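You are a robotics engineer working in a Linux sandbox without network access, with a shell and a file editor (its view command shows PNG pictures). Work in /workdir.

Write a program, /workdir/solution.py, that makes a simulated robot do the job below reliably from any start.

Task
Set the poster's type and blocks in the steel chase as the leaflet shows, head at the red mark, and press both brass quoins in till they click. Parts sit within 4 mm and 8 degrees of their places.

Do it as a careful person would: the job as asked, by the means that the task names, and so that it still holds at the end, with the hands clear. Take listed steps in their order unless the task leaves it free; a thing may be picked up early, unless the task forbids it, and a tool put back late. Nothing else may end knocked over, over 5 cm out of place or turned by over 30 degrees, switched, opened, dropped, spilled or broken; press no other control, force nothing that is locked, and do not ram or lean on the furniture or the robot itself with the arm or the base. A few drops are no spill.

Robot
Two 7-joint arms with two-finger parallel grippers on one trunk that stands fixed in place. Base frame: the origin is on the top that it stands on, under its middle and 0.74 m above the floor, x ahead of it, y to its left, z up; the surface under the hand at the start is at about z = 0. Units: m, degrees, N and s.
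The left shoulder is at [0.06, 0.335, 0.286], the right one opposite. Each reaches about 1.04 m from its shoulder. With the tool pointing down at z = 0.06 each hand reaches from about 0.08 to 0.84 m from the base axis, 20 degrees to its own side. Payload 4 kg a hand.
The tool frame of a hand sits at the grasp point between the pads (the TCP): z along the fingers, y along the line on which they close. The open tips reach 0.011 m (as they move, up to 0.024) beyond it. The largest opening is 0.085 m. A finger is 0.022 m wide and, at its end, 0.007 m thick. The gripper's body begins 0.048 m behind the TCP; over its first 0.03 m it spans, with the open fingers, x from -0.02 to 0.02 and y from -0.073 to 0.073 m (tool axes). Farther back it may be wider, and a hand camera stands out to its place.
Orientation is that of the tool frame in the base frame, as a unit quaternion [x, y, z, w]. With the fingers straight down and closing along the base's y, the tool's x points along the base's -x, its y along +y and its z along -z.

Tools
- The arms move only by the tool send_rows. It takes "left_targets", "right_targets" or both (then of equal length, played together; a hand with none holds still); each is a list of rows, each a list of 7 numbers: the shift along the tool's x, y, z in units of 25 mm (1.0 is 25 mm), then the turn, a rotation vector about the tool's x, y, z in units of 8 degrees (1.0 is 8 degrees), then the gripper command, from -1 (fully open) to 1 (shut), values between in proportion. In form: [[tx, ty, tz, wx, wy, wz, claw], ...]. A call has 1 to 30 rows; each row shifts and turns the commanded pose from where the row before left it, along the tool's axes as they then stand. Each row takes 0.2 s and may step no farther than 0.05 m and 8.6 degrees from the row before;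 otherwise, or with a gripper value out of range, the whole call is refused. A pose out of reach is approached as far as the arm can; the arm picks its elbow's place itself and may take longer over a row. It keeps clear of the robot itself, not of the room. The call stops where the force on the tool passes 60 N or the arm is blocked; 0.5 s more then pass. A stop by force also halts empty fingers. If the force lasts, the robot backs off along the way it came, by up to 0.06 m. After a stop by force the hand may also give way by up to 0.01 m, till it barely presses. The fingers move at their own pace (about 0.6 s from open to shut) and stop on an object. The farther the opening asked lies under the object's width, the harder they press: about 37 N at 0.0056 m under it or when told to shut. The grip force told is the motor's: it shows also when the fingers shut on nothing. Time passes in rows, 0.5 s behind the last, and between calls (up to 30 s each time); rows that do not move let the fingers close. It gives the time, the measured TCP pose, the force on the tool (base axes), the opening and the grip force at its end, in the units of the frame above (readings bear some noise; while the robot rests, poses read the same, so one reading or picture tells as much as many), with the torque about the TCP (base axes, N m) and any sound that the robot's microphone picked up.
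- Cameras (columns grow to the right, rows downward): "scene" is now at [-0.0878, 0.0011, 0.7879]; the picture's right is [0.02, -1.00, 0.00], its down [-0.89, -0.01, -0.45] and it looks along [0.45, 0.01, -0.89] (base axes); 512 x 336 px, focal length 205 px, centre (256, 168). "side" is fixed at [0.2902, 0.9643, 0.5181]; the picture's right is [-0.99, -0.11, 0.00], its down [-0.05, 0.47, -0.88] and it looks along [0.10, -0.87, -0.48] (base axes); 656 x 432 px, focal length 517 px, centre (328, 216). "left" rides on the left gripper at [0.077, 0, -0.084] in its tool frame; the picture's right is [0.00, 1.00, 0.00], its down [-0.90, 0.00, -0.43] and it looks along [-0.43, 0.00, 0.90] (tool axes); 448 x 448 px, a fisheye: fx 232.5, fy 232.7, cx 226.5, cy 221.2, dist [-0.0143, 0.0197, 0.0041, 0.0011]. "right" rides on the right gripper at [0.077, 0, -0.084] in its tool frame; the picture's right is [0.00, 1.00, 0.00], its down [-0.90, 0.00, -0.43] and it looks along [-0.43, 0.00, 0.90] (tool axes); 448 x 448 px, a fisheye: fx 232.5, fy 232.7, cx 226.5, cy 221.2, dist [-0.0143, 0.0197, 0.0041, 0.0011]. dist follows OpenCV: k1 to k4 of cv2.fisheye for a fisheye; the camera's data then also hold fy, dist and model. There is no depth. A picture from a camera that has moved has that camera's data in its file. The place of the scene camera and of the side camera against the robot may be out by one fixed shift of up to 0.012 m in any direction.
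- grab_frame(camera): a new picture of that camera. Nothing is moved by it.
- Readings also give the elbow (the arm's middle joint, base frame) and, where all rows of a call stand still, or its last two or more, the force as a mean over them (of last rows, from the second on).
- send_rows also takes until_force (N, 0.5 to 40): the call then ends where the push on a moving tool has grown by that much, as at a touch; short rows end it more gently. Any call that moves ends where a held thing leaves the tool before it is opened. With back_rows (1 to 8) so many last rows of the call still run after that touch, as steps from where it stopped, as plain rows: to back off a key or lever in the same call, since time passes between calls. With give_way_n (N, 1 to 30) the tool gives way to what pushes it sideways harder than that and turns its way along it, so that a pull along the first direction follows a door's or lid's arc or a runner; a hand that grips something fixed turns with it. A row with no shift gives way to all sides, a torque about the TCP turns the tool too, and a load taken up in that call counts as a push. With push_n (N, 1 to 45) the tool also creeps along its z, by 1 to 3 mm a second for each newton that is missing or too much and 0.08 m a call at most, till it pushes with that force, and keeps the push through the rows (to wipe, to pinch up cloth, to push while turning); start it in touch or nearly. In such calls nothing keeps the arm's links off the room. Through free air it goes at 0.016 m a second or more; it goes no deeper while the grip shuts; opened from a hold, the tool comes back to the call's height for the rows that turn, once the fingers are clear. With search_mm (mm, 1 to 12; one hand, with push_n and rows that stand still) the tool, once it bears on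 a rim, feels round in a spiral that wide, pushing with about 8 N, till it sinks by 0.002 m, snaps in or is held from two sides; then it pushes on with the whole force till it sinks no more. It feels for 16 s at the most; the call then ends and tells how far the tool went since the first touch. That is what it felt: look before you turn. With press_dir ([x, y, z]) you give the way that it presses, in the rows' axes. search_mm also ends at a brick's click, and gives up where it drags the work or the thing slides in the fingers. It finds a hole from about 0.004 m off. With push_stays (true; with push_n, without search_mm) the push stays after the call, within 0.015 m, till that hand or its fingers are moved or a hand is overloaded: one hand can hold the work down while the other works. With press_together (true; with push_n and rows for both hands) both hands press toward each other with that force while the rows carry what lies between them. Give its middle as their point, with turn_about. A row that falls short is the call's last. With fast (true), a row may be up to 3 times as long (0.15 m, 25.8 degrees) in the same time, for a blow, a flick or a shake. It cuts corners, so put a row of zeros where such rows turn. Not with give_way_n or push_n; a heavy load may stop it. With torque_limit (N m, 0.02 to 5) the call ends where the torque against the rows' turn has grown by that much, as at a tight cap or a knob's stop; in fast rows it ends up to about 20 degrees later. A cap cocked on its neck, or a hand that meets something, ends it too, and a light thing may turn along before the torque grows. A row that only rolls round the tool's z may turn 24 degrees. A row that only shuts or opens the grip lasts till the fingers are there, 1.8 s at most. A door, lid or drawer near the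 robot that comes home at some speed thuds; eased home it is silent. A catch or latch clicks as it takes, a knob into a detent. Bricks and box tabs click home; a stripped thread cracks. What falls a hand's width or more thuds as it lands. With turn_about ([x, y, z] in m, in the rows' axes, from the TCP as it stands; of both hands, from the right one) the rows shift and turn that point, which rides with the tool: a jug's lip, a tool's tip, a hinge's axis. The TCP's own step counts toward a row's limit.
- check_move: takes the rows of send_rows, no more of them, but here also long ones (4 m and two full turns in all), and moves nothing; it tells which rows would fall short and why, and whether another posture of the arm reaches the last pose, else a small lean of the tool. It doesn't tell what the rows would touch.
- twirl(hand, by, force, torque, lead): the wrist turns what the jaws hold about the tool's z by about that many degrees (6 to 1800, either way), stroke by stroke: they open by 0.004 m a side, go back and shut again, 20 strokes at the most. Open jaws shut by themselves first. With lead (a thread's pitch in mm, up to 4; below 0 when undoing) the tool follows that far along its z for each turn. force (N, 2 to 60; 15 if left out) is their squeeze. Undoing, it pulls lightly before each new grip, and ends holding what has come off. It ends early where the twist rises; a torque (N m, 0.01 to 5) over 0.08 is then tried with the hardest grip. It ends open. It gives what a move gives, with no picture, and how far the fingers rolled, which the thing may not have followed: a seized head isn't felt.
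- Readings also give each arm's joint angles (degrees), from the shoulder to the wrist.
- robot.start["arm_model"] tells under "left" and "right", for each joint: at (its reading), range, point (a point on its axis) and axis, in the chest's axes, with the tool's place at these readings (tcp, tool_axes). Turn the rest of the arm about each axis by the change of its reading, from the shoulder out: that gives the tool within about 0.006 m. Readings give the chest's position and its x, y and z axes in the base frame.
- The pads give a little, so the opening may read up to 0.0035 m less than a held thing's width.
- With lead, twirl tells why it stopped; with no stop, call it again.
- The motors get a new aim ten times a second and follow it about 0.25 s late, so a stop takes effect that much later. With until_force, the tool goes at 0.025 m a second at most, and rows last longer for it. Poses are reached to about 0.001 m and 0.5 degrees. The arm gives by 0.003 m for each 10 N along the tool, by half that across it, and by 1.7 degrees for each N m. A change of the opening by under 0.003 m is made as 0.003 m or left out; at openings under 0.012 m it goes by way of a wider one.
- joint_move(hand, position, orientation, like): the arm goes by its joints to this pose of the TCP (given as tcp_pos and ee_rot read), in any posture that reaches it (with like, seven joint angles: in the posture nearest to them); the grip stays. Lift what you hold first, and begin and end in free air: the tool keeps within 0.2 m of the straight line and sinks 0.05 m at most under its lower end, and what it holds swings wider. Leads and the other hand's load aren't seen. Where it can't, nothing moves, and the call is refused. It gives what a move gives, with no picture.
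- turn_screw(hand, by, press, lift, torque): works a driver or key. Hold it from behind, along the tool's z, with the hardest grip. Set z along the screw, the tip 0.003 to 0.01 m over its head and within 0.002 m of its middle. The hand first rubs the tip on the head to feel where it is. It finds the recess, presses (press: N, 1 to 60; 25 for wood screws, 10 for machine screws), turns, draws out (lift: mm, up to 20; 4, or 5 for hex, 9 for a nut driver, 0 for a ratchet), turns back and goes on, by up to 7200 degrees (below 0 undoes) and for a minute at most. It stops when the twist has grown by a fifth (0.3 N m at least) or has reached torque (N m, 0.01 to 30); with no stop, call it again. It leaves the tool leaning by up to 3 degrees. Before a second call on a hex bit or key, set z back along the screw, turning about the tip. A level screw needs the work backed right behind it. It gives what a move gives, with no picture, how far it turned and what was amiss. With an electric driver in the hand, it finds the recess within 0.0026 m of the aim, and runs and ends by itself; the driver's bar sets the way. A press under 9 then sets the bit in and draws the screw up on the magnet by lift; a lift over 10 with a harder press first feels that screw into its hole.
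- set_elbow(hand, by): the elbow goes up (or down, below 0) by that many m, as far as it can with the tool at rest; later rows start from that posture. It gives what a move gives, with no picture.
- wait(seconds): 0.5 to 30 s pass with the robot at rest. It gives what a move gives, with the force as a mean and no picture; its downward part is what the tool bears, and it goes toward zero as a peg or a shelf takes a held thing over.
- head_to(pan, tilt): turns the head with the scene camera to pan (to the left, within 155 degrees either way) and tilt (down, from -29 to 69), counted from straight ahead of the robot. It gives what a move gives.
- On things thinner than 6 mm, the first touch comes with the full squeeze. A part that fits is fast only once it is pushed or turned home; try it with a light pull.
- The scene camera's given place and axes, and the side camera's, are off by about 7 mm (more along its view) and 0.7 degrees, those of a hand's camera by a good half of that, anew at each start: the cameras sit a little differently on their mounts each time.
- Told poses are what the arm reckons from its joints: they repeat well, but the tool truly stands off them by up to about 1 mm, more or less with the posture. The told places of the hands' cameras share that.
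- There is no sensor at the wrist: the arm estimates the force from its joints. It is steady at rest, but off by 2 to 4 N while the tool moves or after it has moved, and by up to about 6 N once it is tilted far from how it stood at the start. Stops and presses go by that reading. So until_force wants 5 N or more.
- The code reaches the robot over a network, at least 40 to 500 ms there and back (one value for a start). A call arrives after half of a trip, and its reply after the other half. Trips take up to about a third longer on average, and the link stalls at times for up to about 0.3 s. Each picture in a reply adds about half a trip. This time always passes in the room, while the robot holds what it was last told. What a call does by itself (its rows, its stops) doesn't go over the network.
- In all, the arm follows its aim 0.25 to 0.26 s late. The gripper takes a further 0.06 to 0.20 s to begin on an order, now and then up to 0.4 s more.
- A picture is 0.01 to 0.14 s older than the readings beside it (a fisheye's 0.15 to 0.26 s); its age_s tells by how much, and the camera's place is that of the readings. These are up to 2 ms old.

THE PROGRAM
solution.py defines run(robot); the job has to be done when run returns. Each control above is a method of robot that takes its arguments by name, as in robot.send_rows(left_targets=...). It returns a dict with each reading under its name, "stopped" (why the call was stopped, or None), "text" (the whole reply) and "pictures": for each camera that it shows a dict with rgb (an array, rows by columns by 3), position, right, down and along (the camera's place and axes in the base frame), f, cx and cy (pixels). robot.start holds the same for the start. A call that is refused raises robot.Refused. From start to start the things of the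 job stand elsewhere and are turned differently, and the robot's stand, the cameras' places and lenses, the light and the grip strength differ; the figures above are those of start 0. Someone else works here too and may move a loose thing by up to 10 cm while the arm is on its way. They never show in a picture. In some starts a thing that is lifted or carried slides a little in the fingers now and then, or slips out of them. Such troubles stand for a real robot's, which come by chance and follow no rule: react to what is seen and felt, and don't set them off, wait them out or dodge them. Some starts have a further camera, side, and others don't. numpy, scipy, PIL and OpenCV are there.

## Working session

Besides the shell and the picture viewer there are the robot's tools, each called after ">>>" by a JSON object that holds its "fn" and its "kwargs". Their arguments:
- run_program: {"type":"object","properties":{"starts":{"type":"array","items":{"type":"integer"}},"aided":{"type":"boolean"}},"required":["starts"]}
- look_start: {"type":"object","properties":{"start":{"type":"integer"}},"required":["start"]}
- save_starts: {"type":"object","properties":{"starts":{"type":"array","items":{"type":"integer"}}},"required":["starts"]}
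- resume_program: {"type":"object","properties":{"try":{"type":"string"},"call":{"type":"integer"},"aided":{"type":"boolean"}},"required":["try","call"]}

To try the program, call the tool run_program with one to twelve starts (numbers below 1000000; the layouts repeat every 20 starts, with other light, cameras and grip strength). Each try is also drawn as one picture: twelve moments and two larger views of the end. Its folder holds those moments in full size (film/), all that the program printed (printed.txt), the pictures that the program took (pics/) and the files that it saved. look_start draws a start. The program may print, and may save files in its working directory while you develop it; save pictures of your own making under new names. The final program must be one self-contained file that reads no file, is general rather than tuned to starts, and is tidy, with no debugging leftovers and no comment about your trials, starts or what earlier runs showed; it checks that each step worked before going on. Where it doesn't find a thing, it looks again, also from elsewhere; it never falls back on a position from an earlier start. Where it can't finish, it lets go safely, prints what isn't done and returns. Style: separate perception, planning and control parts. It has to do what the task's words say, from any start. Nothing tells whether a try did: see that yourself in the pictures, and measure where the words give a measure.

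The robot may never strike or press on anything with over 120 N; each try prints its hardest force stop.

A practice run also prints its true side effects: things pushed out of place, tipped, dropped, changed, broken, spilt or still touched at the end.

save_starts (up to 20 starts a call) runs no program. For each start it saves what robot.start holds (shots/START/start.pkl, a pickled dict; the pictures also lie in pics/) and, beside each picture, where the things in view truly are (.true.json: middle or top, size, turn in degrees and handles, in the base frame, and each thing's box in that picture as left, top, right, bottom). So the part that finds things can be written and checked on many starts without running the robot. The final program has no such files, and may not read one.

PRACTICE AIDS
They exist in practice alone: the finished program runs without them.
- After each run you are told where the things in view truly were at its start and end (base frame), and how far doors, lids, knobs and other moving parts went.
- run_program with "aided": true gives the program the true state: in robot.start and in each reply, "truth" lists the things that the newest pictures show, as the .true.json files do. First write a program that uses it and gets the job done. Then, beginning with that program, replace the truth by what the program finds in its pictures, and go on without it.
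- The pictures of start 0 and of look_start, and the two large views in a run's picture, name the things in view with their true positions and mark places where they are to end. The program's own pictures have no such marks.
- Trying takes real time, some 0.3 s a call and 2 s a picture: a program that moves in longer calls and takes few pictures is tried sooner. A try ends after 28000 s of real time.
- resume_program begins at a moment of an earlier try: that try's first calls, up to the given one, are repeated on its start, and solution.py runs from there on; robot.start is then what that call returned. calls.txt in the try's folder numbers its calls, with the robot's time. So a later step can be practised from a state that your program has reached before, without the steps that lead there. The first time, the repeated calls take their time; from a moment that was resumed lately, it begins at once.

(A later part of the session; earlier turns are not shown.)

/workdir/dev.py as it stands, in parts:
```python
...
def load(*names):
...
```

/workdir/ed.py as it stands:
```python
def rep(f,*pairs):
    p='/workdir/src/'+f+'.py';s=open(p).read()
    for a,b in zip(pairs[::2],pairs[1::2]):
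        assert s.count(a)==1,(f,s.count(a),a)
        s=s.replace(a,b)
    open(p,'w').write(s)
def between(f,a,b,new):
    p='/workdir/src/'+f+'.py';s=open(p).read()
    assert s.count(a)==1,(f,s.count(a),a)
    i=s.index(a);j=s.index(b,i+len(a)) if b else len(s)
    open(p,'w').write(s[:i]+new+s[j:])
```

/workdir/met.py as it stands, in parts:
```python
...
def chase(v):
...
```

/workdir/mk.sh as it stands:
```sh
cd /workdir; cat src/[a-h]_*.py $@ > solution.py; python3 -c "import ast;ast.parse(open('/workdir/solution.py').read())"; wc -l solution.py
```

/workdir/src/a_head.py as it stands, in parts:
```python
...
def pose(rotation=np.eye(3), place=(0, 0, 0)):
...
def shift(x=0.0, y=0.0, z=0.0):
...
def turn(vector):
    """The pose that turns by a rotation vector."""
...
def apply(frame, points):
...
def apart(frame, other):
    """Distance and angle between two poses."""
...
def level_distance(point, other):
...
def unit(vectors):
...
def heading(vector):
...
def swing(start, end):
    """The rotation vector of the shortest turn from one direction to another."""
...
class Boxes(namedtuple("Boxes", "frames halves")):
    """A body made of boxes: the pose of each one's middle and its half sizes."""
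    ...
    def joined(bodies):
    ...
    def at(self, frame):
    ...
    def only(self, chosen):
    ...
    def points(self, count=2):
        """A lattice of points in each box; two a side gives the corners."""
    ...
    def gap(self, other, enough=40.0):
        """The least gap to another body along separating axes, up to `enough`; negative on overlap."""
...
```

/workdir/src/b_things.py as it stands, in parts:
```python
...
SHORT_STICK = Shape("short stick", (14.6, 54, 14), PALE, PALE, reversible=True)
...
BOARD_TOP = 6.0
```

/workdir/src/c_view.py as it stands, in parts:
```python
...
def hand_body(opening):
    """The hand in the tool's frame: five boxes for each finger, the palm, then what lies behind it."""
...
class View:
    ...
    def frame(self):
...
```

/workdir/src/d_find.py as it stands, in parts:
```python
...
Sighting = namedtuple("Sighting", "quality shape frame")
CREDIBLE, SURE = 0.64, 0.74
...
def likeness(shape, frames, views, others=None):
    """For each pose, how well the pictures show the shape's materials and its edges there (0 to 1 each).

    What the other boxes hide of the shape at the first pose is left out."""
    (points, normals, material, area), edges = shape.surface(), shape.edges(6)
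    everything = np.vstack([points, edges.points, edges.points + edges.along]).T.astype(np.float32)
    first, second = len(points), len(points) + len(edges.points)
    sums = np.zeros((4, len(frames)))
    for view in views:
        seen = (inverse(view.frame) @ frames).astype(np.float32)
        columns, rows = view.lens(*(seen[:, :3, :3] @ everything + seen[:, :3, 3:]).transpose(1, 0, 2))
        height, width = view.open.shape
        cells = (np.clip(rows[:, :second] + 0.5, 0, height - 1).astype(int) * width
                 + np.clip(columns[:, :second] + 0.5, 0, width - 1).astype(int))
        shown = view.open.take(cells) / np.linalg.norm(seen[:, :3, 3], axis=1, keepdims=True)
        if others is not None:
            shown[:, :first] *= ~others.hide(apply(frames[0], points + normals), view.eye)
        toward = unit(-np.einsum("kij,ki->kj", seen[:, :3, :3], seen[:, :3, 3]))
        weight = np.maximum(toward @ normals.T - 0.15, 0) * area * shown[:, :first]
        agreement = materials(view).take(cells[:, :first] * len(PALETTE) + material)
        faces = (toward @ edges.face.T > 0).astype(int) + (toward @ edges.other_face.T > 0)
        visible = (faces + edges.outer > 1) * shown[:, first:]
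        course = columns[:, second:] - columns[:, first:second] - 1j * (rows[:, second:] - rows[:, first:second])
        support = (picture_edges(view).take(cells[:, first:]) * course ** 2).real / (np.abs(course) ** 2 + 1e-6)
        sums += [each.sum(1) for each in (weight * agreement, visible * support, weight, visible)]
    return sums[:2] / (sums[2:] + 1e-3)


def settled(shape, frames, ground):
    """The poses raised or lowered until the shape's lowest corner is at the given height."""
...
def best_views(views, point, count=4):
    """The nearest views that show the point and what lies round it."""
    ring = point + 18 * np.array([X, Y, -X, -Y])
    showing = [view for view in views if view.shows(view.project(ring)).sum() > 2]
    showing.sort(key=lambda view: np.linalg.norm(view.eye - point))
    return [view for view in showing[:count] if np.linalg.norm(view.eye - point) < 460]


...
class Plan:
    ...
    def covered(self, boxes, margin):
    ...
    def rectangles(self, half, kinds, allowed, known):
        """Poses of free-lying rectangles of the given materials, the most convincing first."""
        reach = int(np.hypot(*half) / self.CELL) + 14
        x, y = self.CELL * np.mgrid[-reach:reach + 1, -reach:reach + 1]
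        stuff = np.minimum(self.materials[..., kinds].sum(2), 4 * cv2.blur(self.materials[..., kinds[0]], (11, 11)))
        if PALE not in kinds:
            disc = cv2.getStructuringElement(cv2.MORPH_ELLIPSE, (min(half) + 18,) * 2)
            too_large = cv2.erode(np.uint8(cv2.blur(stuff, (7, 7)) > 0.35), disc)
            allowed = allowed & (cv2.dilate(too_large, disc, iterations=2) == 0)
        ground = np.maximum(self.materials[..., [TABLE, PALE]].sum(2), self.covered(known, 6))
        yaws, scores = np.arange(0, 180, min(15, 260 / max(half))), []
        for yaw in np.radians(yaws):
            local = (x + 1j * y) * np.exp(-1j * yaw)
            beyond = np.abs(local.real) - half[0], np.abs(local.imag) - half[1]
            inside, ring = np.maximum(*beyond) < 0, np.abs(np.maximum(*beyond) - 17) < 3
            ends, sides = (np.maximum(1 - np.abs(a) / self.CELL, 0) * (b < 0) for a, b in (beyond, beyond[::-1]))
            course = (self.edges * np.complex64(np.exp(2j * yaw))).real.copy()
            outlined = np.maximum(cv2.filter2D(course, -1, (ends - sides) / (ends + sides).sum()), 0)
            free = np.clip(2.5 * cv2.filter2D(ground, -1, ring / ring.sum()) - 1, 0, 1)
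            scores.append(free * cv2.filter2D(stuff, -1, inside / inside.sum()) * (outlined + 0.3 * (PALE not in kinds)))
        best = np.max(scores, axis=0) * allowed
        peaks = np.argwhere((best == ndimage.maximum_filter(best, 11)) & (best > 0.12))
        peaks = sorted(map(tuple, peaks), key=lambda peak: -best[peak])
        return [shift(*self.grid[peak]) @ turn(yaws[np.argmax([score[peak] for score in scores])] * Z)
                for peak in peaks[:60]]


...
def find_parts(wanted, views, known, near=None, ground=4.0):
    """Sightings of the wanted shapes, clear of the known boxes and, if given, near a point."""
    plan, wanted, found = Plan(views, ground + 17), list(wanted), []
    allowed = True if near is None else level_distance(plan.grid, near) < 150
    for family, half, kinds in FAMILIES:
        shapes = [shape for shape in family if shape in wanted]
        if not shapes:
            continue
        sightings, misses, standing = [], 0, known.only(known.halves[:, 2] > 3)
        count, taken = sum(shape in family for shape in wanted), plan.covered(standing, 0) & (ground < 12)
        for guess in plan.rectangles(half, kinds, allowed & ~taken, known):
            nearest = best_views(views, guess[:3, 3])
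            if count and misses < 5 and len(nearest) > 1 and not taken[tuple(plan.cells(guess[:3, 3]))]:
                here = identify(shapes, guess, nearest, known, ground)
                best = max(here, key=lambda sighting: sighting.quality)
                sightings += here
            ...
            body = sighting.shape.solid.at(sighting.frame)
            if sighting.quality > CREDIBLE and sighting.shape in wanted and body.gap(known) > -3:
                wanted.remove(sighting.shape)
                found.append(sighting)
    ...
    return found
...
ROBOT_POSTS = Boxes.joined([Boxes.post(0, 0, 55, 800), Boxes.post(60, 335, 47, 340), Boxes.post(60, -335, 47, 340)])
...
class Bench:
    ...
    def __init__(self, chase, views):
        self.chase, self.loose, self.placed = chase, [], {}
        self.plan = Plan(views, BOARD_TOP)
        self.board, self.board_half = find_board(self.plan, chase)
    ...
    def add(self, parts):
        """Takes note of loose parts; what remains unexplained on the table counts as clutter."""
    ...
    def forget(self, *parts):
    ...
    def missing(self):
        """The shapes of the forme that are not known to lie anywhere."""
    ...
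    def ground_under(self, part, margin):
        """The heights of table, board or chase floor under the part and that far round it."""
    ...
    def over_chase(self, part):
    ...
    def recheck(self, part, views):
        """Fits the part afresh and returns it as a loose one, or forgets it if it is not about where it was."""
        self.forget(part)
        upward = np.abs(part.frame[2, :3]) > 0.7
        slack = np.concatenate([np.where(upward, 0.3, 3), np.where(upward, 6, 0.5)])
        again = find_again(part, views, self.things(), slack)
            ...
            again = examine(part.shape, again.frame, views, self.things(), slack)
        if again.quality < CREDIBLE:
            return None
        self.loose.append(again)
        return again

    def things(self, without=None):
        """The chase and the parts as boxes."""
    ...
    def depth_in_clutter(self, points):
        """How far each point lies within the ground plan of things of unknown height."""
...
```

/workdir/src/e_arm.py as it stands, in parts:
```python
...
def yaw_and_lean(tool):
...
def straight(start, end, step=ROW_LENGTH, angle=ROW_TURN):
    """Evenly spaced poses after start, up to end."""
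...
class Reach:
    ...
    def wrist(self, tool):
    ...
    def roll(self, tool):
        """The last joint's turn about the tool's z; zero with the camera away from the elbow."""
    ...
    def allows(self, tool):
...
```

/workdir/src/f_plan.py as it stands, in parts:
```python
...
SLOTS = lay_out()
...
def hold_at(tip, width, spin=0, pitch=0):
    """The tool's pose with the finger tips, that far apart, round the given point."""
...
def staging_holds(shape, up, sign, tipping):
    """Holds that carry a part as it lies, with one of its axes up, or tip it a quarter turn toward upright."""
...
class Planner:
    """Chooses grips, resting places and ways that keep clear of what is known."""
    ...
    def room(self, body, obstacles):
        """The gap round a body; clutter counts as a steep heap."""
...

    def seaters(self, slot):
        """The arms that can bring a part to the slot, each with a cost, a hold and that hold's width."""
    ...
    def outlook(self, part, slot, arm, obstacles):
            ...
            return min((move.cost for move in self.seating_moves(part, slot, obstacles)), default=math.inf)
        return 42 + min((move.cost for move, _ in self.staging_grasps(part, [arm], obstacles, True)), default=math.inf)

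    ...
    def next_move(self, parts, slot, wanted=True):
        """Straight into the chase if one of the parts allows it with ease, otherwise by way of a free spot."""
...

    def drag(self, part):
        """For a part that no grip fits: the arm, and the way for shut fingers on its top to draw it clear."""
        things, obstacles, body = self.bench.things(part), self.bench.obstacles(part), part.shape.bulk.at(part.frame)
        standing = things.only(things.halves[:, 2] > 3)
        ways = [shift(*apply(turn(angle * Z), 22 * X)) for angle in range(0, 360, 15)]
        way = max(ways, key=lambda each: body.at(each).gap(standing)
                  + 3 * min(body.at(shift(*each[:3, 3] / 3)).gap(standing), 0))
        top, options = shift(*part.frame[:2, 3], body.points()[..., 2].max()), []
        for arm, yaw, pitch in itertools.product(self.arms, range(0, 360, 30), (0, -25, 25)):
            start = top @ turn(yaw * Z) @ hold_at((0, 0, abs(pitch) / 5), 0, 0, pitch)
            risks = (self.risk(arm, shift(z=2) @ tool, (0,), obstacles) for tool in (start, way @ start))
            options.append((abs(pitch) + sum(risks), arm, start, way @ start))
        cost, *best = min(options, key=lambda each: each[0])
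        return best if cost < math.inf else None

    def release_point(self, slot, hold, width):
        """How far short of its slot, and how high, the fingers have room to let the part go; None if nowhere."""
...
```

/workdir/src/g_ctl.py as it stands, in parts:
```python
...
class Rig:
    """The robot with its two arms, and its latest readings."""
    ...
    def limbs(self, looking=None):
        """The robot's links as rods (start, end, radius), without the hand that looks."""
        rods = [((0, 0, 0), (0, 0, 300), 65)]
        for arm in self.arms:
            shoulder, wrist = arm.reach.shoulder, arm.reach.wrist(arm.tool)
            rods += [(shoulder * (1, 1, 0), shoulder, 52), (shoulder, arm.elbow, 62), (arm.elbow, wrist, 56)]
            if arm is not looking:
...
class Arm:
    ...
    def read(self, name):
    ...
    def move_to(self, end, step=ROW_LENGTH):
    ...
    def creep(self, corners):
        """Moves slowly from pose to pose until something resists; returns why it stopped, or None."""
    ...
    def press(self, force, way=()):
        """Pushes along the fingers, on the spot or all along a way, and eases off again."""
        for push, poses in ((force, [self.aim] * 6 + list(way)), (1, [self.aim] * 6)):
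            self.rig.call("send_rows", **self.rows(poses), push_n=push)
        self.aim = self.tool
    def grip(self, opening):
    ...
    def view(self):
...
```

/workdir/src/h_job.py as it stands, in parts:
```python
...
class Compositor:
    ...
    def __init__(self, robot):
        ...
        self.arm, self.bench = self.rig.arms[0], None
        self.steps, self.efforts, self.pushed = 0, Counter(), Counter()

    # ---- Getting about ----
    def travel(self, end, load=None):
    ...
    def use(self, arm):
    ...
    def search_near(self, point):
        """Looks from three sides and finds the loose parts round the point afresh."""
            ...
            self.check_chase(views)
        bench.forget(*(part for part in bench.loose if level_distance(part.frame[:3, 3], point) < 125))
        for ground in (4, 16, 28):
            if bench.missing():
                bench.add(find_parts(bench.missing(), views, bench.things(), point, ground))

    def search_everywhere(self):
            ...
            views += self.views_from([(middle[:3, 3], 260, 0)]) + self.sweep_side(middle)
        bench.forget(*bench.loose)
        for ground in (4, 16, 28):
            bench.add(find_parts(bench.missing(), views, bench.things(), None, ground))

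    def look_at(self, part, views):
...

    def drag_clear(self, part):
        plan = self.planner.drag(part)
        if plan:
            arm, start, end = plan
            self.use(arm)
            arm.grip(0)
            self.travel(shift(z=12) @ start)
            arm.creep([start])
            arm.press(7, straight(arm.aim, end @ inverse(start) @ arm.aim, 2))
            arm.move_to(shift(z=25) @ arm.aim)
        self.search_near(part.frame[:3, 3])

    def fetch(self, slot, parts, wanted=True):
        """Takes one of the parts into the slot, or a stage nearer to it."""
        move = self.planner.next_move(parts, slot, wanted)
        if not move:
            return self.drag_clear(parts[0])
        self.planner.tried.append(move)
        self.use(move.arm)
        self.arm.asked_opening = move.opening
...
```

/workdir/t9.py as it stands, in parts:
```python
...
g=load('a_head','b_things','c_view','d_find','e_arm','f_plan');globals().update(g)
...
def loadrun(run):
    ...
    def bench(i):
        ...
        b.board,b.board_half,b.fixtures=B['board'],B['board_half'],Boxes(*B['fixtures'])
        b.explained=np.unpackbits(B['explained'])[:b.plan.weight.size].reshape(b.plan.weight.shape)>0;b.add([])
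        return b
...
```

```bash
cd /workdir && python3 - <<'E'
from ed import *
rep('d_find','points + normals), view.eye)','points + 1.6 * normals), view.eye, 1.5)',
'''        self.chase, self.loose, self.placed = chase, [], {}
''','''        self.chase, self.loose, self.placed, self.doubted = chase, [], {}, []
''',
'''        """Fits the part afresh and returns it as a loose one, or forgets it if it is not about where it was."""
''','''        """Fits the part afresh and returns it as a loose one, or forgets it if it is not about where it was.

        Less is asked of a part that was given up at this place before and has been found there again."""
''',
'''        if again.quality < CREDIBLE:
            return None
''','''        if again.quality < CREDIBLE - 0.12 * sum(apart(frame, part.frame)[0] < 4 for frame in self.doubted[-3:]):
            self.doubted.append(part.frame)
            return None
''',
'''    def things(self, without=None):''','''    def find_afresh(self, views, near=None):
        """Looks for the loose parts again, round a point if one is given; what the pictures miss is kept."""
        earlier = [part for part in self.loose if near is None or level_distance(part.frame[:3, 3], near) < 125]
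        self.forget(*earlier)
        self.add(find_parts(self.missing(), views, self.things(), near))
        for part in earlier:
            if part.shape in self.missing() and part.shape.solid.at(part.frame).gap(self.things()) > -3:
                self.loose.append(part)
                if best_views(views, part.frame[:3, 3]):
                    self.recheck(part, best_views(views, part.frame[:3, 3]))
        for ground in (16, 28):
            if self.missing():
                self.add(find_parts(self.missing(), views, self.things(), near, ground))

    def things(self, without=None):''',
'''self.covered(known, 6))''','''self.covered(Boxes.joined([known, ROBOT_POSTS]), 6))''',
'''    ring = point + 18 * np.array([X, Y, -X, -Y])''','''    ring = point + 14 * np.array([X, Y, -X, -Y])''',
'''            if sighting.quality > CREDIBLE and sighting.shape in wanted and body.gap(known) > -3:''',
'''            borne = body.gap(known) < 4 or body.points()[..., 2].min() < BOARD_TOP + 9
            if sighting.quality > CREDIBLE and sighting.shape in wanted and borne and body.gap(known) > -3:''')
rep('h_job','''        bench.forget(*(part for part in bench.loose if level_distance(part.frame[:3, 3], point) < 125))
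        for ground in (4, 16, 28):
            if bench.missing():
                bench.add(find_parts(bench.missing(), views, bench.things(), point, ground))
''','''        bench.find_afresh(views, point)
        self.searched = self.steps
''','''        bench.forget(*bench.loose)
        for ground in (4, 16, 28):
            bench.add(find_parts(bench.missing(), views, bench.things(), None, ground))
''','''        bench.find_afresh(views)
''',
'''        self.steps, self.efforts, self.pushed = 0, Counter(), Counter()
''','''        self.steps, self.searched, self.efforts, self.pushed = 0, None, Counter(), Counter()
''',
'''        if not move:
            return self.drag_clear(parts[0])
        self.planner.tried.append(move)
''','''        if not move and self.searched != self.steps - 1:
            return self.search_near(parts[0].frame[:3, 3])
        if not move or self.planner.count_try(move) % 4 == 0:
            return self.drag_clear(move.part if move else parts[0])
''')
rep('f_plan','''        return 42 + min((move.cost''','''        return 42 * round(1 - part.frame[2, 2]) + min((move.cost''',
'''    def seaters(self, slot):''','''    def count_try(self, move):
        """Notes the move as tried; returns how often its part has now been gone for where it lies."""
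        self.tried.append(move)
        return sum(each.part.shape is move.part.shape and apart(each.frame, move.frame)[0] < 8 for each in self.tried)

    def seaters(self, slot):''')
between('f_plan','    def drag(self, part):','    def release_point','''    def drag(self, part):
        """For a part that no grip fits: arms, and ways for shut fingers on its top to draw it clear, the best first."""
        things, obstacles, body = self.bench.things(part), self.bench.obstacles(part), part.shape.bulk.at(part.frame)
        standing, inward = Boxes.joined([things.only(things.halves[:, 2] > 3), ROBOT_POSTS]), self.bench.chase - part.frame
        way = max((apply(turn(angle * Z), 25 * X) for angle in range(0, 360, 15)),
                  key=lambda step: body.at(shift(*step)).gap(standing, 25) + 0.3 * step @ unit(inward[:3, 3])
                  + 3 * min(body.at(shift(*step / 3)).gap(standing), 0))
        top, options = shift(*part.frame[:2, 3], body.points()[..., 2].max()), []
        for arm, yaw, pitch in itertools.product(self.arms, range(0, 360, 20), (0, -20, 20, -35, 35, -48, 48)):
            start = top @ turn(yaw * Z) @ hold_at((0, 0, abs(pitch) / 6), 0, 0, pitch)
            risk = sum(self.risk(arm, shift(*step + 2 * Z) @ start, (0,), obstacles) for step in (0, way))
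            if risk < math.inf:
                options.append((abs(pitch) + risk, arm, start, way))
        return [option[1:] for option in sorted(options, key=lambda each: each[0])]

''')
between('h_job','    def drag_clear(self, part):','    def fetch','''    def drag_clear(self, part):
        options = self.planner.drag(part)[:5]
        if options:
            arm, start, way = options[self.steps % len(options)]
            self.use(arm)
            arm.grip(0)
            self.travel(start @ shift(z=-15))
            arm.creep([start])
            arm.press(7, straight(arm.aim, shift(*way) @ arm.aim, 2))
            arm.move_to(arm.aim @ shift(z=-25))
        self.search_near(part.frame[:3, 3])

''')
rep('g_ctl','''        """Pushes along the fingers, on the spot or all along a way, and eases off again."""''','''        """Pushes straight down, on the spot or all along a way, and eases off again."""''',
'push_n=push)','push_n=push, press_dir=(-self.aim[2, :3]).tolist())',
'(shoulder * (1, 1, 0), shoulder, 52)','(shoulder * (1, 1, 0) + 25 * Z, shoulder, 47)','((0, 0, 0), (0, 0, 300), 65)','((0, 0, 25), (0, 0, 300), 55)')
E
cat > t12.py <<'E'
from t9 import *
exec(open('src/g_ctl.py').read(),g);Rig=g['Rig']
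np.set_printoptions(precision=1,suppress=True,linewidth=150)
class Rb: start=pickle.load(open('shots/0/start.pkl','rb'))
rig=Rig(Rb)
if __name__=='__main__':
  D,get,bench=loadrun('017_start50')
  for ids,near in (((50,51,52),(160,-396,0)),((56,57,58),(105,-379,0)),(range(63,77),None),(range(85,99),None)):
    b=bench(ids[0]);b.doubted=[];b.find_afresh([get(i) for i in ids],None if near is None else np.array(near,float))
    print([(x.quality,x.frame[:3,3]) for x in b.loose if x.shape is SHORT_STICK],[s.name for s in b.missing()])
  b=bench(56);PL=Planner(rig.arms);PL.bench=b;p=[x for x in b.loose if x.shape is SHORT_STICK]
  m=PL.next_move(p,SLOTS[7]);print(m and (m.cost,m.arm.side,yaw_and_lean(m.frame@m.hold),m.goal),len(PL.drag(p[0])))
E
python3 t12.py
```

```text
[(np.float64(0.7065370465550339), array([ 109.5, -379.1,   15.2]))] []
[(0.8661588269468489, array([ 104.7, -379.1,    6.4]))] []
[] ['short stick']
[] ['short stick']
None 0
```

```bash
cd /workdir && cat > t13.py <<'E'
from t12 import *
D,get,bench=loadrun('017_start50')
b=bench(56);PL=Planner(rig.arms);PL.bench=b;p=[x for x in b.loose if x.shape is SHORT_STICK][0];ob=b.obstacles(p)
r=rig.arms[1].reach;print(r.nearest,r.farthest,r.hand,r.shoulder)
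for cost,hold,w,_ in staging_holds(SHORT_STICK,2,1.0,False):
    t=p.frame@hold;lean=yaw_and_lean(t)[1]
    if np.linalg.norm(r.wrist(t)-r.shoulder)>200:
        body=hand_body(w+8).at(t);pts=body.points(3)
        print(lean,round(np.linalg.norm(r.wrist(t)-r.shoulder)),r.allows(t),round(r.roll(t)),round(body.gap(ROBOT_POSTS),1),round(body.gap(ob),1),round(PL.room(body,ob),1),rig.arms[0].reach.allows(t))
E
python3 t13.py
```

```text
259.6318556852146 719.5319018104806 309.5000807754467 [  62.9 -334.8  285.6]
[10.9 28.  -0. ] 222 False -177 -23.0 -37.9 -37.9 False
[10.9 28.  -0. ] 222 False -177 -23.0 -37.9 -37.9 False
[15.2 39.1 -0. ] 279 False -179 2.4 -19.4 -19.4 False
[15.2 39.1 -0. ] 279 False -179 2.4 -19.4 -19.4 False
[10.9 28.  -0. ] 222 False 3 0.9 -9.4 -9.4 False
[10.9 28.  -0. ] 222 False 3 0.9 -9.4 -9.4 False
[15.2 39.1 -0. ] 279 True 1 2.4 -5.6 -5.6 False
[15.2 39.1 -0. ] 279 True 1 2.4 -5.6 -5.6 False
[ 28.  -10.9   0. ] 201 False 167 -15.5 -28.6 -28.6 False
[ 28.  -10.9   0. ] 201 False 167 -15.5 -28.6 -28.6 False
[-39.1  15.2   0. ] 207 False 18 -44.8 -58.1 -58.1 False
[-39.1  15.2   0. ] 207 False 18 -44.8 -58.1 -58.1 False
[ 39.1 -15.2   0. ] 257 False 176 -10.2 -25.1 -25.1 False
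[ 39.1 -15.2   0. ] 257 False 176 -10.2 -25.1 -25.1 False
[ 28.  -10.9   0. ] 201 False -13 -15.5 -26.4 -26.4 False
[ 28.  -10.9   0. ] 201 False -13 -15.5 -26.4 -26.4 False
[ 39.1 -15.2   0. ] 257 False -4 -10.2 -25.1 -25.1 False
[ 39.1 -15.2   0. ] 257 False -4 -10.2 -25.1 -25.1 False
[-39.1  15.2   0. ] 207 False -162 -44.8 -58.1 -58.1 False
[-39.1  15.2   0. ] 207 False -162 -44.8 -58.1 -58.1 False
```

```bash
cd /workdir && python3 - <<'E'
s=open('t9.py').read()
s=s.replace("        b.explained=","        b.doubted=[]\n        if len(b.fixtures.frames)==6: b.fixtures=Boxes.joined([b.fixtures.only([0,4,5]),ROBOT_POSTS])\n        b.explained=")
open('t9.py','w').write(s)
E
cat > t14.py <<'E'
from t12 import *
rng=np.random.default_rng(int(sys.argv[1]));runs=sorted(glob.glob('runs/01[37]_*'));n=0;t0=time.time();res=Counter()
for d in runs:
    D,get,bench=loadrun(d[5:]);i=next(i for i,x in enumerate(D) if x['state']);b=bench(i);all_=list(b.loose);ex=b.explained.copy()
    for k in range(int(sys.argv[2])):
        si=rng.integers(19);slot=SLOTS[si];b.loose=list(all_);b.placed={};b.explained=ex.copy();b.add([])
        for s in SLOTS[:si]:
            b.forget(next(x for x in b.loose if x.shape is s.shape));b.placed[s]=Sighting(1,s.shape,b.chase@shift(*s.place))
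        p=next(x for x in b.loose if x.shape is slot.shape);b.forget(p)
        for _ in range(100):
            a=rng.uniform(0,6.28);r=rng.uniform(40,100);c=p.frame[:3,3]+r*np.array([np.cos(a),np.sin(a),0])
            f=shift(*c)@turn(rng.uniform(-30,30)*Z)@pose(p.frame[:3,:3]);up=f[2,:3];f=f@turn(swing(unit(up.round()),up))
            q=p._replace(frame=f);q=q._replace(frame=settled(p.shape,f,b.ground_under(q,0).max()));body=q.shape.solid.at(q.frame)
            if body.at(shift(z=1)).gap(b.obstacles())>0.5 and not b.over_chase(q) and b.depth_in_clutter(body.points()).max()<0 and c[0]>0: break
        b.add([q]);PL=Planner(rig.arms);PL.bench=b
        m=PL.next_move([b.loose[-1]],slot)
        kind='direct' if m and m.goal is None else 'staged' if m else 'drag' if PL.drag(b.loose[-1]) else 'NONE'
        res[kind]+=1
        if not m: print(d[5:],kind,q.shape.name,q.frame[:3,3],round(heading(q.frame[:3,0])),round(q.frame[2,2]),'gap',round(body.gap(b.things(b.loose[-1]))),'post',round(body.gap(ROBOT_POSTS)),'clut',b.depth_in_clutter(body.points()).max().round(),flush=True)
print(res,time.time()-t0)
E
(python3 t14.py 1 25 > o1.txt 2>&1 &  python3 t14.py 2 25 > o2.txt 2>&1; wait); cat o1.txt o2.txt
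```

```text
013_start42 drag long stick [ 399.1 -198.5   13. ] 90 1 gap 7 post 40 clut -277.0
017_start43 drag long stick [395.8 -92.6  13. ] 84 1 gap 1 post 40 clut -283.0
017_start47 NONE star ornament [604.9 134.1  10. ] 38 1 gap 40 post 40 clut -323.0
Counter({'direct': 193, 'staged': 79, 'drag': 2, 'NONE': 1}) 53.55308938026428
017_start43 drag quoin [ 336.1 -427.4    8.9] -122 0 gap 40 post 40 clut -8.0
017_start44 drag letter I [144.9 288.1  10. ] -52 1 gap 18 post 34 clut -234.0
017_start46 drag long stick [ 391.3 -267.9   13. ] 88 1 gap 9 post 40 clut -205.0
017_start46 NONE short stick [ 589.8 -239.     7. ] 112 1 gap 40 post 40 clut -289.0
017_start47 drag long stick [ 397.4 -357.3   13. ] 86 1 gap 7 post 40 clut -218.0
017_start47 drag long stick [ 388.5 -333.1   13. ] 91 1 gap 8 post 40 clut -242.0
017_start50 drag long stick [ 340.3 -246.    13. ] 105 1 gap 2 post 40 clut -283.0
Counter({'direct': 210, 'staged': 58, 'drag': 6, 'NONE': 1}) 44.30539274215698
```

```bash
cd /workdir && python3 - <<'E'
from ed import *
rep('f_plan','''        things, obstacles, body = self.bench.things(part), self.bench.obstacles(part), part.shape.bulk.at(part.frame)
        standing, inward = Boxes.joined([things.only(things.halves[:, 2] > 3), ROBOT_POSTS]), self.bench.chase - part.frame
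''','''        obstacles, body = self.bench.obstacles(part), part.shape.bulk.at(part.frame)
        standing = obstacles.only(obstacles.points()[..., 2].max(1) > 13)
        inward = unit((self.bench.chase - part.frame)[:3, 3])
''','unit(inward[:3, 3])','inward')
E
(python3 t14.py 1 25 > o1.txt 2>&1 &  python3 t14.py 2 25 > o2.txt 2>&1; wait); grep -h -E "NONE|Error" o1.txt o2.txt; sh mk.sh src/z_dev.py
```

```text
2014 solution.py
```

>>> {"fn": "run_program", "kwargs": {"starts": [45,50,52,53,54,55,56,57,58,59,60]}}

```text
start 45: the program ran to its end; ended at 1201 s after 635 calls; force stops 0; side effects: none; picture: runs/018_start45/film.png
truly, at the start (base frame, m): steel chase middle [0.37, -0.02, 0.014], turned -90.0 degrees; wood letter p middle [0.37, 0.205, 0.018], turned -84.0 degrees; wood letter r middle [0.209, 0.268, 0.016], turned 167.0 degrees; wood letter i middle [0.329, 0.288, 0.018], turned -66.0 degrees; wood letter n middle [0.465, 0.205, 0.018], turned -97.0 degrees; wood letter t middle [0.564, 0.47, 0.012], turned -26.0 degrees; long spacing stick middle [0.48, -0.23, 0.013], turned -89.0 degrees; fern picture block middle [0.248, -0.19, 0.018], turned 65.0 degrees; short spacing stick middle [0.398, -0.354, 0.013], turned 167.0 degrees; fish picture block middle [0.248, -0.309, 0.018], turned -111.0 degrees; long spacing stick middle [0.422, -0.23, 0.013], turned -92.0 degrees; star ornament middle [0.551, 0.377, 0.011], turned -4.0 degrees; wood letter s middle [0.3, 0.157, 0.018], turned 96.0 degrees; wood letter a middle [0.449, 0.13, 0.018], turned 115.0 degrees; wood letter l middle [0.386, 0.129, 0.018], turned 164.0 degrees; wood letter e middle [0.394, 0.302, 0.018], turned -63.0 degrees
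truly, at the end (base frame, m): steel chase middle [0.37, -0.02, 0.014], turned -90.0 degrees; wood letter p middle [0.449, -0.083, 0.022], turned -90.0 degrees; wood letter r middle [0.449, -0.048, 0.022], turned -90.0 degrees; wood letter i middle [0.449, -0.021, 0.022], turned -90.0 degrees; wood letter n middle [0.449, 0.008, 0.022], turned -90.0 degrees; wood letter t middle [0.449, 0.044, 0.022], turned -90.0 degrees; long spacing stick middle [0.299, -0.019, 0.017], turned -90.0 degrees; fern picture block middle [0.388, -0.063, 0.022], turned -90.0 degrees; short spacing stick middle [0.388, -0.019, 0.017], turned -90.0 degrees; fish picture block middle [0.388, 0.025, 0.022], turned -90.0 degrees; long spacing stick middle [0.354, -0.019, 0.017], turned -90.0 degrees; star ornament middle [0.327, -0.087, 0.022], turned 90.0 degrees; wood letter s middle [0.326, -0.062, 0.022], turned 90.0 degrees; wood letter a middle [0.327, -0.03, 0.022], turned -90.0 degrees; wood letter l middle [0.327, 0.001, 0.022], turned -90.0 degrees; wood letter e middle [0.327, 0.026, 0.022], turned -90.0 degrees
The forme is set and both quoins have clicked.

start 50: the program ran to its end; ended at 995 s after 614 calls; force stops 0; side effects: none; picture: runs/018_start50/film.png
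truly, at the start (base frame, m): steel chase middle [0.32, -0.07, 0.014], turned -90.0 degrees; wood letter p middle [0.32, 0.155, 0.018], turned -84.0 degrees; wood letter r middle [0.251, 0.176, 0.018], turned 111.0 degrees; wood letter i middle [0.297, 0.281, 0.018], turned -135.0 degrees; wood letter n middle [0.415, 0.155, 0.018], turned -97.0 degrees; wood letter t middle [0.426, 0.339, 0.018], turned -130.0 degrees; long spacing stick middle [0.43, -0.28, 0.013], turned -89.0 degrees; fern picture block middle [0.202, -0.219, 0.018], turned -115.0 degrees; short spacing stick middle [0.16, -0.396, 0.011], turned -40.0 degrees; fish picture block middle [0.251, -0.363, 0.018], turned -119.0 degrees; long spacing stick middle [0.372, -0.28, 0.013], turned -92.0 degrees; star ornament middle [0.365, 0.298, 0.018], turned -158.0 degrees; wood letter s middle [0.138, 0.088, 0.012], turned 95.0 degrees; wood letter a middle [0.415, 0.08, 0.018], turned -86.0 degrees; wood letter l middle [0.343, 0.093, 0.018], turned -36.0 degrees; wood letter e middle [0.367, 0.233, 0.018], turned -38.0 degrees
truly, at the end (base frame, m): steel chase middle [0.321, -0.069, 0.014], turned -90.0 degrees; wood letter p middle [0.399, -0.132, 0.022], turned -90.0 degrees; wood letter r middle [0.399, -0.098, 0.022], turned -90.0 degrees; wood letter i middle [0.399, -0.071, 0.022], turned -90.0 degrees; wood letter n middle [0.399, -0.042, 0.022], turned -90.0 degrees; wood letter t middle [0.399, -0.006, 0.022], turned -90.0 degrees; long spacing stick middle [0.25, -0.068, 0.017], turned -90.0 degrees; fern picture block middle [0.338, -0.113, 0.022], turned -90.0 degrees; short spacing stick middle [0.338, -0.068, 0.017], turned 90.0 degrees; fish picture block middle [0.338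, -0.025, 0.022], turned -90.0 degrees; long spacing stick middle [0.372, -0.069, 0.017], turned -90.0 degrees; star ornament middle [0.277, -0.138, 0.022], turned 90.0 degrees; wood letter s middle [0.277, -0.112, 0.022], turned 90.0 degrees; wood letter a middle [0.277, -0.08, 0.022], turned -90.0 degrees; wood letter l middle [0.277, -0.049, 0.022], turned -90.0 degrees; wood letter e middle [0.277, -0.023, 0.022], turned -90.0 degrees
The forme is set and both quoins have clicked.

start 52: the simulator could not run this start; take another

start 53: the program ran to its end; ended at 1344 s after 1565 calls; force stops 0; side effects: none; picture: runs/018_start53/film.png
truly, at the start (base frame, m): steel chase middle [0.37, 0.03, 0.014], turned -90.0 degrees; wood letter p middle [0.37, 0.255, 0.018], turned -84.0 degrees; wood letter r middle [0.207, 0.201, 0.016], turned -41.0 degrees; wood letter i middle [0.293, 0.364, 0.018], turned -169.0 degrees; wood letter n middle [0.465, 0.255, 0.018], turned -97.0 degrees; wood letter t middle [0.443, 0.386, 0.018], turned 93.0 degrees; long spacing stick middle [0.491, -0.156, 0.013], turned 68.0 degrees; fern picture block middle [0.231, -0.158, 0.018], turned -134.0 degrees; short spacing stick middle [0.289, -0.403, 0.013], turned 19.0 degrees; fish picture block middle [0.222, -0.256, 0.018], turned 10.0 degrees; long spacing stick middle [0.422, -0.18, 0.013], turned -92.0 degrees; star ornament middle [0.539, 0.346, 0.012], turned -7.0 degrees; wood letter s middle [0.297, 0.165, 0.018], turned -166.0 degrees; wood letter a middle [0.465, 0.18, 0.018], turned -86.0 degrees; wood letter l middle [0.37, 0.18, 0.018], turned -93.0 degrees; wood letter e middle [0.37, 0.33, 0.018], turned -99.0 degrees
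truly, at the end (base frame, m): steel chase middle [0.37, 0.03, 0.014], turned -90.0 degrees; wood letter p middle [0.448, -0.032, 0.022], turned -90.0 degrees; wood letter r middle [0.448, 0.002, 0.022], turned -90.0 degrees; wood letter i middle [0.449, 0.029, 0.022], turned 90.0 degrees; wood letter n middle [0.449, 0.058, 0.022], turned -90.0 degrees; wood letter t middle [0.449, 0.094, 0.022], turned -90.0 degrees; long spacing stick middle [0.299, 0.03, 0.017], turned 90.0 degrees; fern picture block middle [0.387, -0.012, 0.022], turned -90.0 degrees; short spacing stick middle [0.388, 0.031, 0.017], turned 90.0 degrees; fish picture block middle [0.388, 0.075, 0.022], turned -90.0 degrees; long spacing stick middle [0.353, 0.03, 0.017], turned -90.0 degrees; star ornament middle [0.326, -0.037, 0.022], turned -89.0 degrees; wood letter s middle [0.326, -0.012, 0.022], turned 90.0 degrees; wood letter a middle [0.326, 0.02, 0.022], turned -90.0 degrees; wood letter l middle [0.326, 0.051, 0.022], turned -90.0 degrees; wood letter e middle [0.326, 0.076, 0.022], turned -90.0 degrees
The forme is set and both quoins have clicked.

start 54: the program ran to its end; ended at 1216 s after 639 calls; force stops 0; side effects: none; picture: runs/018_start54/film.png
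truly, at the start (base frame, m): steel chase middle [0.32, 0.03, 0.014], turned -90.0 degrees; wood letter p middle [0.37, 0.242, 0.018], turned 5.0 degrees; wood letter r middle [0.259, 0.237, 0.018], turned -50.0 degrees; wood letter i middle [0.186, 0.384, 0.018], turned -9.0 degrees; wood letter n middle [0.446, 0.242, 0.018], turned -179.0 degrees; wood letter t middle [0.446, 0.474, 0.017], turned -32.0 degrees; long spacing stick middle [0.43, -0.18, 0.013], turned -89.0 degrees; fern picture block middle [0.247, -0.164, 0.018], turned -162.0 degrees; short spacing stick middle [0.298, -0.426, 0.011], turned -5.0 degrees; fish picture block middle [0.217, -0.283, 0.018], turned -2.0 degrees; long spacing stick middle [0.372, -0.18, 0.013], turned -92.0 degrees; star ornament middle [0.515, 0.456, 0.012], turned -29.0 degrees; wood letter s middle [0.073, 0.182, 0.012], turned -29.0 degrees; wood letter a middle [0.415, 0.18, 0.018], turned -86.0 degrees; wood letter l middle [0.315, 0.16, 0.018], turned 150.0 degrees; wood letter e middle [0.339, 0.366, 0.018], turned -76.0 degrees
truly, at the end (base frame, m): steel chase middle [0.32, 0.03, 0.014], turned -90.0 degrees; wood letter p middle [0.399, -0.033, 0.022], turned -90.0 degrees; wood letter r middle [0.399, 0.002, 0.022], turned -90.0 degrees; wood letter i middle [0.399, 0.029, 0.022], turned -90.0 degrees; wood letter n middle [0.399, 0.058, 0.022], turned 90.0 degrees; wood letter t middle [0.399, 0.094, 0.022], turned -90.0 degrees; long spacing stick middle [0.249, 0.03, 0.017], turned -90.0 degrees; fern picture block middle [0.338, -0.013, 0.022], turned -90.0 degrees; short spacing stick middle [0.338, 0.031, 0.017], turned 90.0 degrees; fish picture block middle [0.338, 0.075, 0.022], turned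 -90.0 degrees; long spacing stick middle [0.372, 0.031, 0.017], turned -90.0 degrees; star ornament middle [0.277, -0.039, 0.022], turned -90.0 degrees; wood letter s middle [0.276, -0.013, 0.022], turned -90.0 degrees; wood letter a middle [0.277, 0.02, 0.022], turned -90.0 degrees; wood letter l middle [0.276, 0.051, 0.022], turned -90.0 degrees; wood letter e middle [0.276, 0.076, 0.022], turned -90.0 degrees
The forme is set and both quoins have clicked.

start 55: the program ran to its end; ended at 1206 s after 724 calls; force stops 0; side effects: none; picture: runs/018_start55/film.png
truly, at the start (base frame, m): steel chase middle [0.37, 0.03, 0.014], turned -90.0 degrees; wood letter p middle [0.37, 0.255, 0.018], turned -84.0 degrees; wood letter r middle [0.093, 0.182, 0.012], turned -128.0 degrees; wood letter i middle [0.225, 0.406, 0.018], turned -28.0 degrees; wood letter n middle [0.465, 0.255, 0.018], turned -97.0 degrees; wood letter t middle [0.432, 0.479, 0.016], turned -156.0 degrees; long spacing stick middle [0.507, -0.17, 0.013], turned 78.0 degrees; fern picture block middle [0.23, -0.136, 0.018], turned 129.0 degrees; short spacing stick middle [0.274, -0.412, 0.013], turned 16.0 degrees; fish picture block middle [0.229, -0.231, 0.018], turned 162.0 degrees; long spacing stick middle [0.422, -0.18, 0.013], turned -92.0 degrees; star ornament middle [0.545, 0.439, 0.011], turned -12.0 degrees; wood letter s middle [0.21, 0.196, 0.015], turned -170.0 degrees; wood letter a middle [0.428, 0.201, 0.018], turned 94.0 degrees; wood letter l middle [0.37, 0.18, 0.018], turned -93.0 degrees; wood letter e middle [0.407, 0.349, 0.018], turned 168.0 degrees
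truly, at the end (base frame, m): steel chase middle [0.37, 0.03, 0.014], turned -90.0 degrees; wood letter p middle [0.449, -0.033, 0.022], turned -90.0 degrees; wood letter r middle [0.448, 0.002, 0.022], turned -90.0 degrees; wood letter i middle [0.448, 0.029, 0.022], turned -90.0 degrees; wood letter n middle [0.448, 0.058, 0.022], turned -90.0 degrees; wood letter t middle [0.448, 0.094, 0.022], turned -90.0 degrees; long spacing stick middle [0.299, 0.031, 0.017], turned 90.0 degrees; fern picture block middle [0.388, -0.013, 0.022], turned -90.0 degrees; short spacing stick middle [0.387, 0.031, 0.017], turned -90.0 degrees; fish picture block middle [0.387, 0.075, 0.022], turned -90.0 degrees; long spacing stick middle [0.353, 0.03, 0.017], turned -90.0 degrees; star ornament middle [0.327, -0.037, 0.022], turned -90.0 degrees; wood letter s middle [0.327, -0.013, 0.022], turned -90.0 degrees; wood letter a middle [0.326, 0.02, 0.022], turned -90.0 degrees; wood letter l middle [0.326, 0.05, 0.022], turned -90.0 degrees; wood letter e middle [0.326, 0.076, 0.022], turned -90.0 degrees
The forme is set and both quoins have clicked.

start 56: the program ran to its end; ended at 1037 s after 650 calls; force stops 0; side effects: none; picture: runs/018_start56/film.png
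truly, at the start (base frame, m): steel chase middle [0.37, -0.02, 0.014], turned -90.0 degrees; wood letter p middle [0.37, 0.205, 0.018], turned -84.0 degrees; wood letter r middle [0.172, 0.224, 0.012], turned -171.0 degrees; wood letter i middle [0.204, 0.308, 0.01], turned -175.0 degrees; wood letter n middle [0.431, 0.203, 0.018], turned -30.0 degrees; wood letter t middle [0.487, 0.338, 0.018], turned 126.0 degrees; long spacing stick middle [0.511, -0.165, 0.013], turned 88.0 degrees; fern picture block middle [0.24, -0.216, 0.018], turned -18.0 degrees; short spacing stick middle [0.383, -0.388, 0.013], turned -113.0 degrees; fish picture block middle [0.296, -0.348, 0.018], turned -38.0 degrees; long spacing stick middle [0.422, -0.23, 0.013], turned -92.0 degrees; star ornament middle [0.407, 0.339, 0.018], turned -125.0 degrees; wood letter s middle [0.166, 0.155, 0.012], turned -54.0 degrees; wood letter a middle [0.465, 0.13, 0.018], turned -86.0 degrees; wood letter l middle [0.387, 0.116, 0.018], turned -42.0 degrees; wood letter e middle [0.37, 0.28, 0.018], turned -99.0 degrees
truly, at the end (base frame, m): steel chase middle [0.37, -0.019, 0.014], turned -90.0 degrees; wood letter p middle [0.448, -0.082, 0.022], turned -90.0 degrees; wood letter r middle [0.448, -0.048, 0.022], turned -90.0 degrees; wood letter i middle [0.448, -0.021, 0.022], turned 90.0 degrees; wood letter n middle [0.449, 0.008, 0.022], turned -90.0 degrees; wood letter t middle [0.449, 0.044, 0.022], turned -90.0 degrees; long spacing stick middle [0.299, -0.019, 0.017], turned 90.0 degrees; fern picture block middle [0.387, -0.063, 0.022], turned -90.0 degrees; short spacing stick middle [0.387, -0.018, 0.017], turned -90.0 degrees; fish picture block middle [0.388, 0.025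, 0.022], turned -90.0 degrees; long spacing stick middle [0.353, -0.018, 0.017], turned -90.0 degrees; star ornament middle [0.326, -0.087, 0.022], turned 90.0 degrees; wood letter s middle [0.326, -0.062, 0.022], turned -90.0 degrees; wood letter a middle [0.326, -0.03, 0.022], turned -90.0 degrees; wood letter l middle [0.326, 0.001, 0.022], turned -90.0 degrees; wood letter e middle [0.327, 0.027, 0.022], turned -90.0 degrees
The forme is set and both quoins have clicked.

start 57: the program ran to its end; ended at 1137 s after 704 calls; force stops 0; side effects: none; picture: runs/018_start57/film.png
truly, at the start (base frame, m): steel chase middle [0.37, -0.02, 0.014], turned -90.0 degrees; wood letter p middle [0.405, 0.19, 0.018], turned 65.0 degrees; wood letter r middle [0.254, 0.232, 0.018], turned -15.0 degrees; wood letter i middle [0.211, 0.316, 0.016], turned 88.0 degrees; wood letter n middle [0.492, 0.205, 0.018], turned -95.0 degrees; wood letter t middle [0.429, 0.428, 0.016], turned -160.0 degrees; long spacing stick middle [0.48, -0.23, 0.013], turned -89.0 degrees; fern picture block middle [0.28, -0.19, 0.018], turned -87.0 degrees; short spacing stick middle [0.243, -0.395, 0.013], turned -28.0 degrees; fish picture block middle [0.236, -0.292, 0.018], turned -18.0 degrees; long spacing stick middle [0.422, -0.23, 0.013], turned -92.0 degrees; star ornament middle [0.495, 0.36, 0.018], turned 47.0 degrees; wood letter s middle [0.251, 0.163, 0.018], turned -42.0 degrees; wood letter a middle [0.465, 0.13, 0.018], turned -86.0 degrees; wood letter l middle [0.395, 0.103, 0.018], turned -101.0 degrees; wood letter e middle [0.401, 0.297, 0.018], turned 76.0 degrees
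truly, at the end (base frame, m): steel chase middle [0.371, -0.02, 0.014], turned -90.0 degrees; wood letter p middle [0.449, -0.083, 0.022], turned -90.0 degrees; wood letter r middle [0.449, -0.049, 0.022], turned -90.0 degrees; wood letter i middle [0.449, -0.022, 0.022], turned 90.0 degrees; wood letter n middle [0.449, 0.007, 0.022], turned -90.0 degrees; wood letter t middle [0.449, 0.044, 0.022], turned -90.0 degrees; long spacing stick middle [0.3, -0.019, 0.017], turned -90.0 degrees; fern picture block middle [0.388, -0.062, 0.022], turned -90.0 degrees; short spacing stick middle [0.388, -0.019, 0.017], turned 90.0 degrees; fish picture block middle [0.388, 0.024, 0.022], turned -90.0 degrees; long spacing stick middle [0.354, -0.02, 0.017], turned -90.0 degrees; star ornament middle [0.327, -0.09, 0.022], turned -90.0 degrees; wood letter s middle [0.327, -0.063, 0.022], turned -90.0 degrees; wood letter a middle [0.327, -0.031, 0.022], turned -90.0 degrees; wood letter l middle [0.327, 0.0, 0.022], turned -90.0 degrees; wood letter e middle [0.327, 0.026, 0.022], turned -90.0 degrees
The forme is set and both quoins have clicked.

start 58: the simulator could not run this start; take another

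start 59: the program ran to its end; ended at 2401 s after 2336 calls; force stops 0; side effects: none; picture: runs/018_start59/film.png
truly, at the start (base frame, m): steel chase middle [0.37, 0.03, 0.014], turned -90.0 degrees; wood letter p middle [0.392, 0.24, 0.018], turned 13.0 degrees; wood letter r middle [0.309, 0.263, 0.018], turned -30.0 degrees; wood letter i middle [0.067, 0.212, 0.012], turned 151.0 degrees; wood letter n middle [0.465, 0.255, 0.018], turned -97.0 degrees; wood letter t middle [0.468, 0.46, 0.018], turned 39.0 degrees; long spacing stick middle [0.48, -0.18, 0.013], turned -89.0 degrees; fern picture block middle [0.289, -0.124, 0.018], turned -57.0 degrees; short spacing stick middle [0.211, -0.34, 0.011], turned -57.0 degrees; fish picture block middle [0.222, -0.253, 0.018], turned 98.0 degrees; long spacing stick middle [0.422, -0.18, 0.013], turned -92.0 degrees; star ornament middle [0.455, 0.353, 0.018], turned -57.0 degrees; wood letter s middle [0.297, 0.199, 0.018], turned -110.0 degrees; wood letter a middle [0.475, 0.183, 0.018], turned -71.0 degrees; wood letter l middle [0.388, 0.178, 0.018], turned 156.0 degrees; wood letter e middle [0.393, 0.369, 0.018], turned 26.0 degrees
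truly, at the end (base frame, m): steel chase middle [0.37, 0.029, 0.014], turned -90.0 degrees; wood letter p middle [0.449, -0.034, 0.022], turned -90.0 degrees; wood letter r middle [0.449, 0.001, 0.022], turned -90.0 degrees; wood letter i middle [0.448, 0.028, 0.022], turned -90.0 degrees; wood letter n middle [0.448, 0.057, 0.022], turned -90.0 degrees; wood letter t middle [0.448, 0.093, 0.022], turned -90.0 degrees; long spacing stick middle [0.298, 0.028, 0.017], turned -90.0 degrees; fern picture block middle [0.388, -0.015, 0.022], turned -90.0 degrees; short spacing stick middle [0.387, 0.03, 0.017], turned -90.0 degrees; fish picture block middle [0.387, 0.073, 0.022], turned -90.0 degrees; long spacing stick middle [0.353, 0.029, 0.017], turned -90.0 degrees; star ornament middle [0.326, 0.098, 0.022], turned -90.0 degrees; wood letter s middle [0.326, -0.015, 0.022], turned -89.0 degrees; wood letter a middle [0.326, 0.018, 0.022], turned -90.0 degrees; wood letter l middle [0.326, 0.048, 0.022], turned -89.0 degrees; wood letter e middle [0.325, 0.074, 0.022], turned -90.0 degrees
Stopped: the quoin would not go in
The hand could not be parked: there is no clear way
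Not set: quoin

start 60: the simulator could not run this start; take another
```

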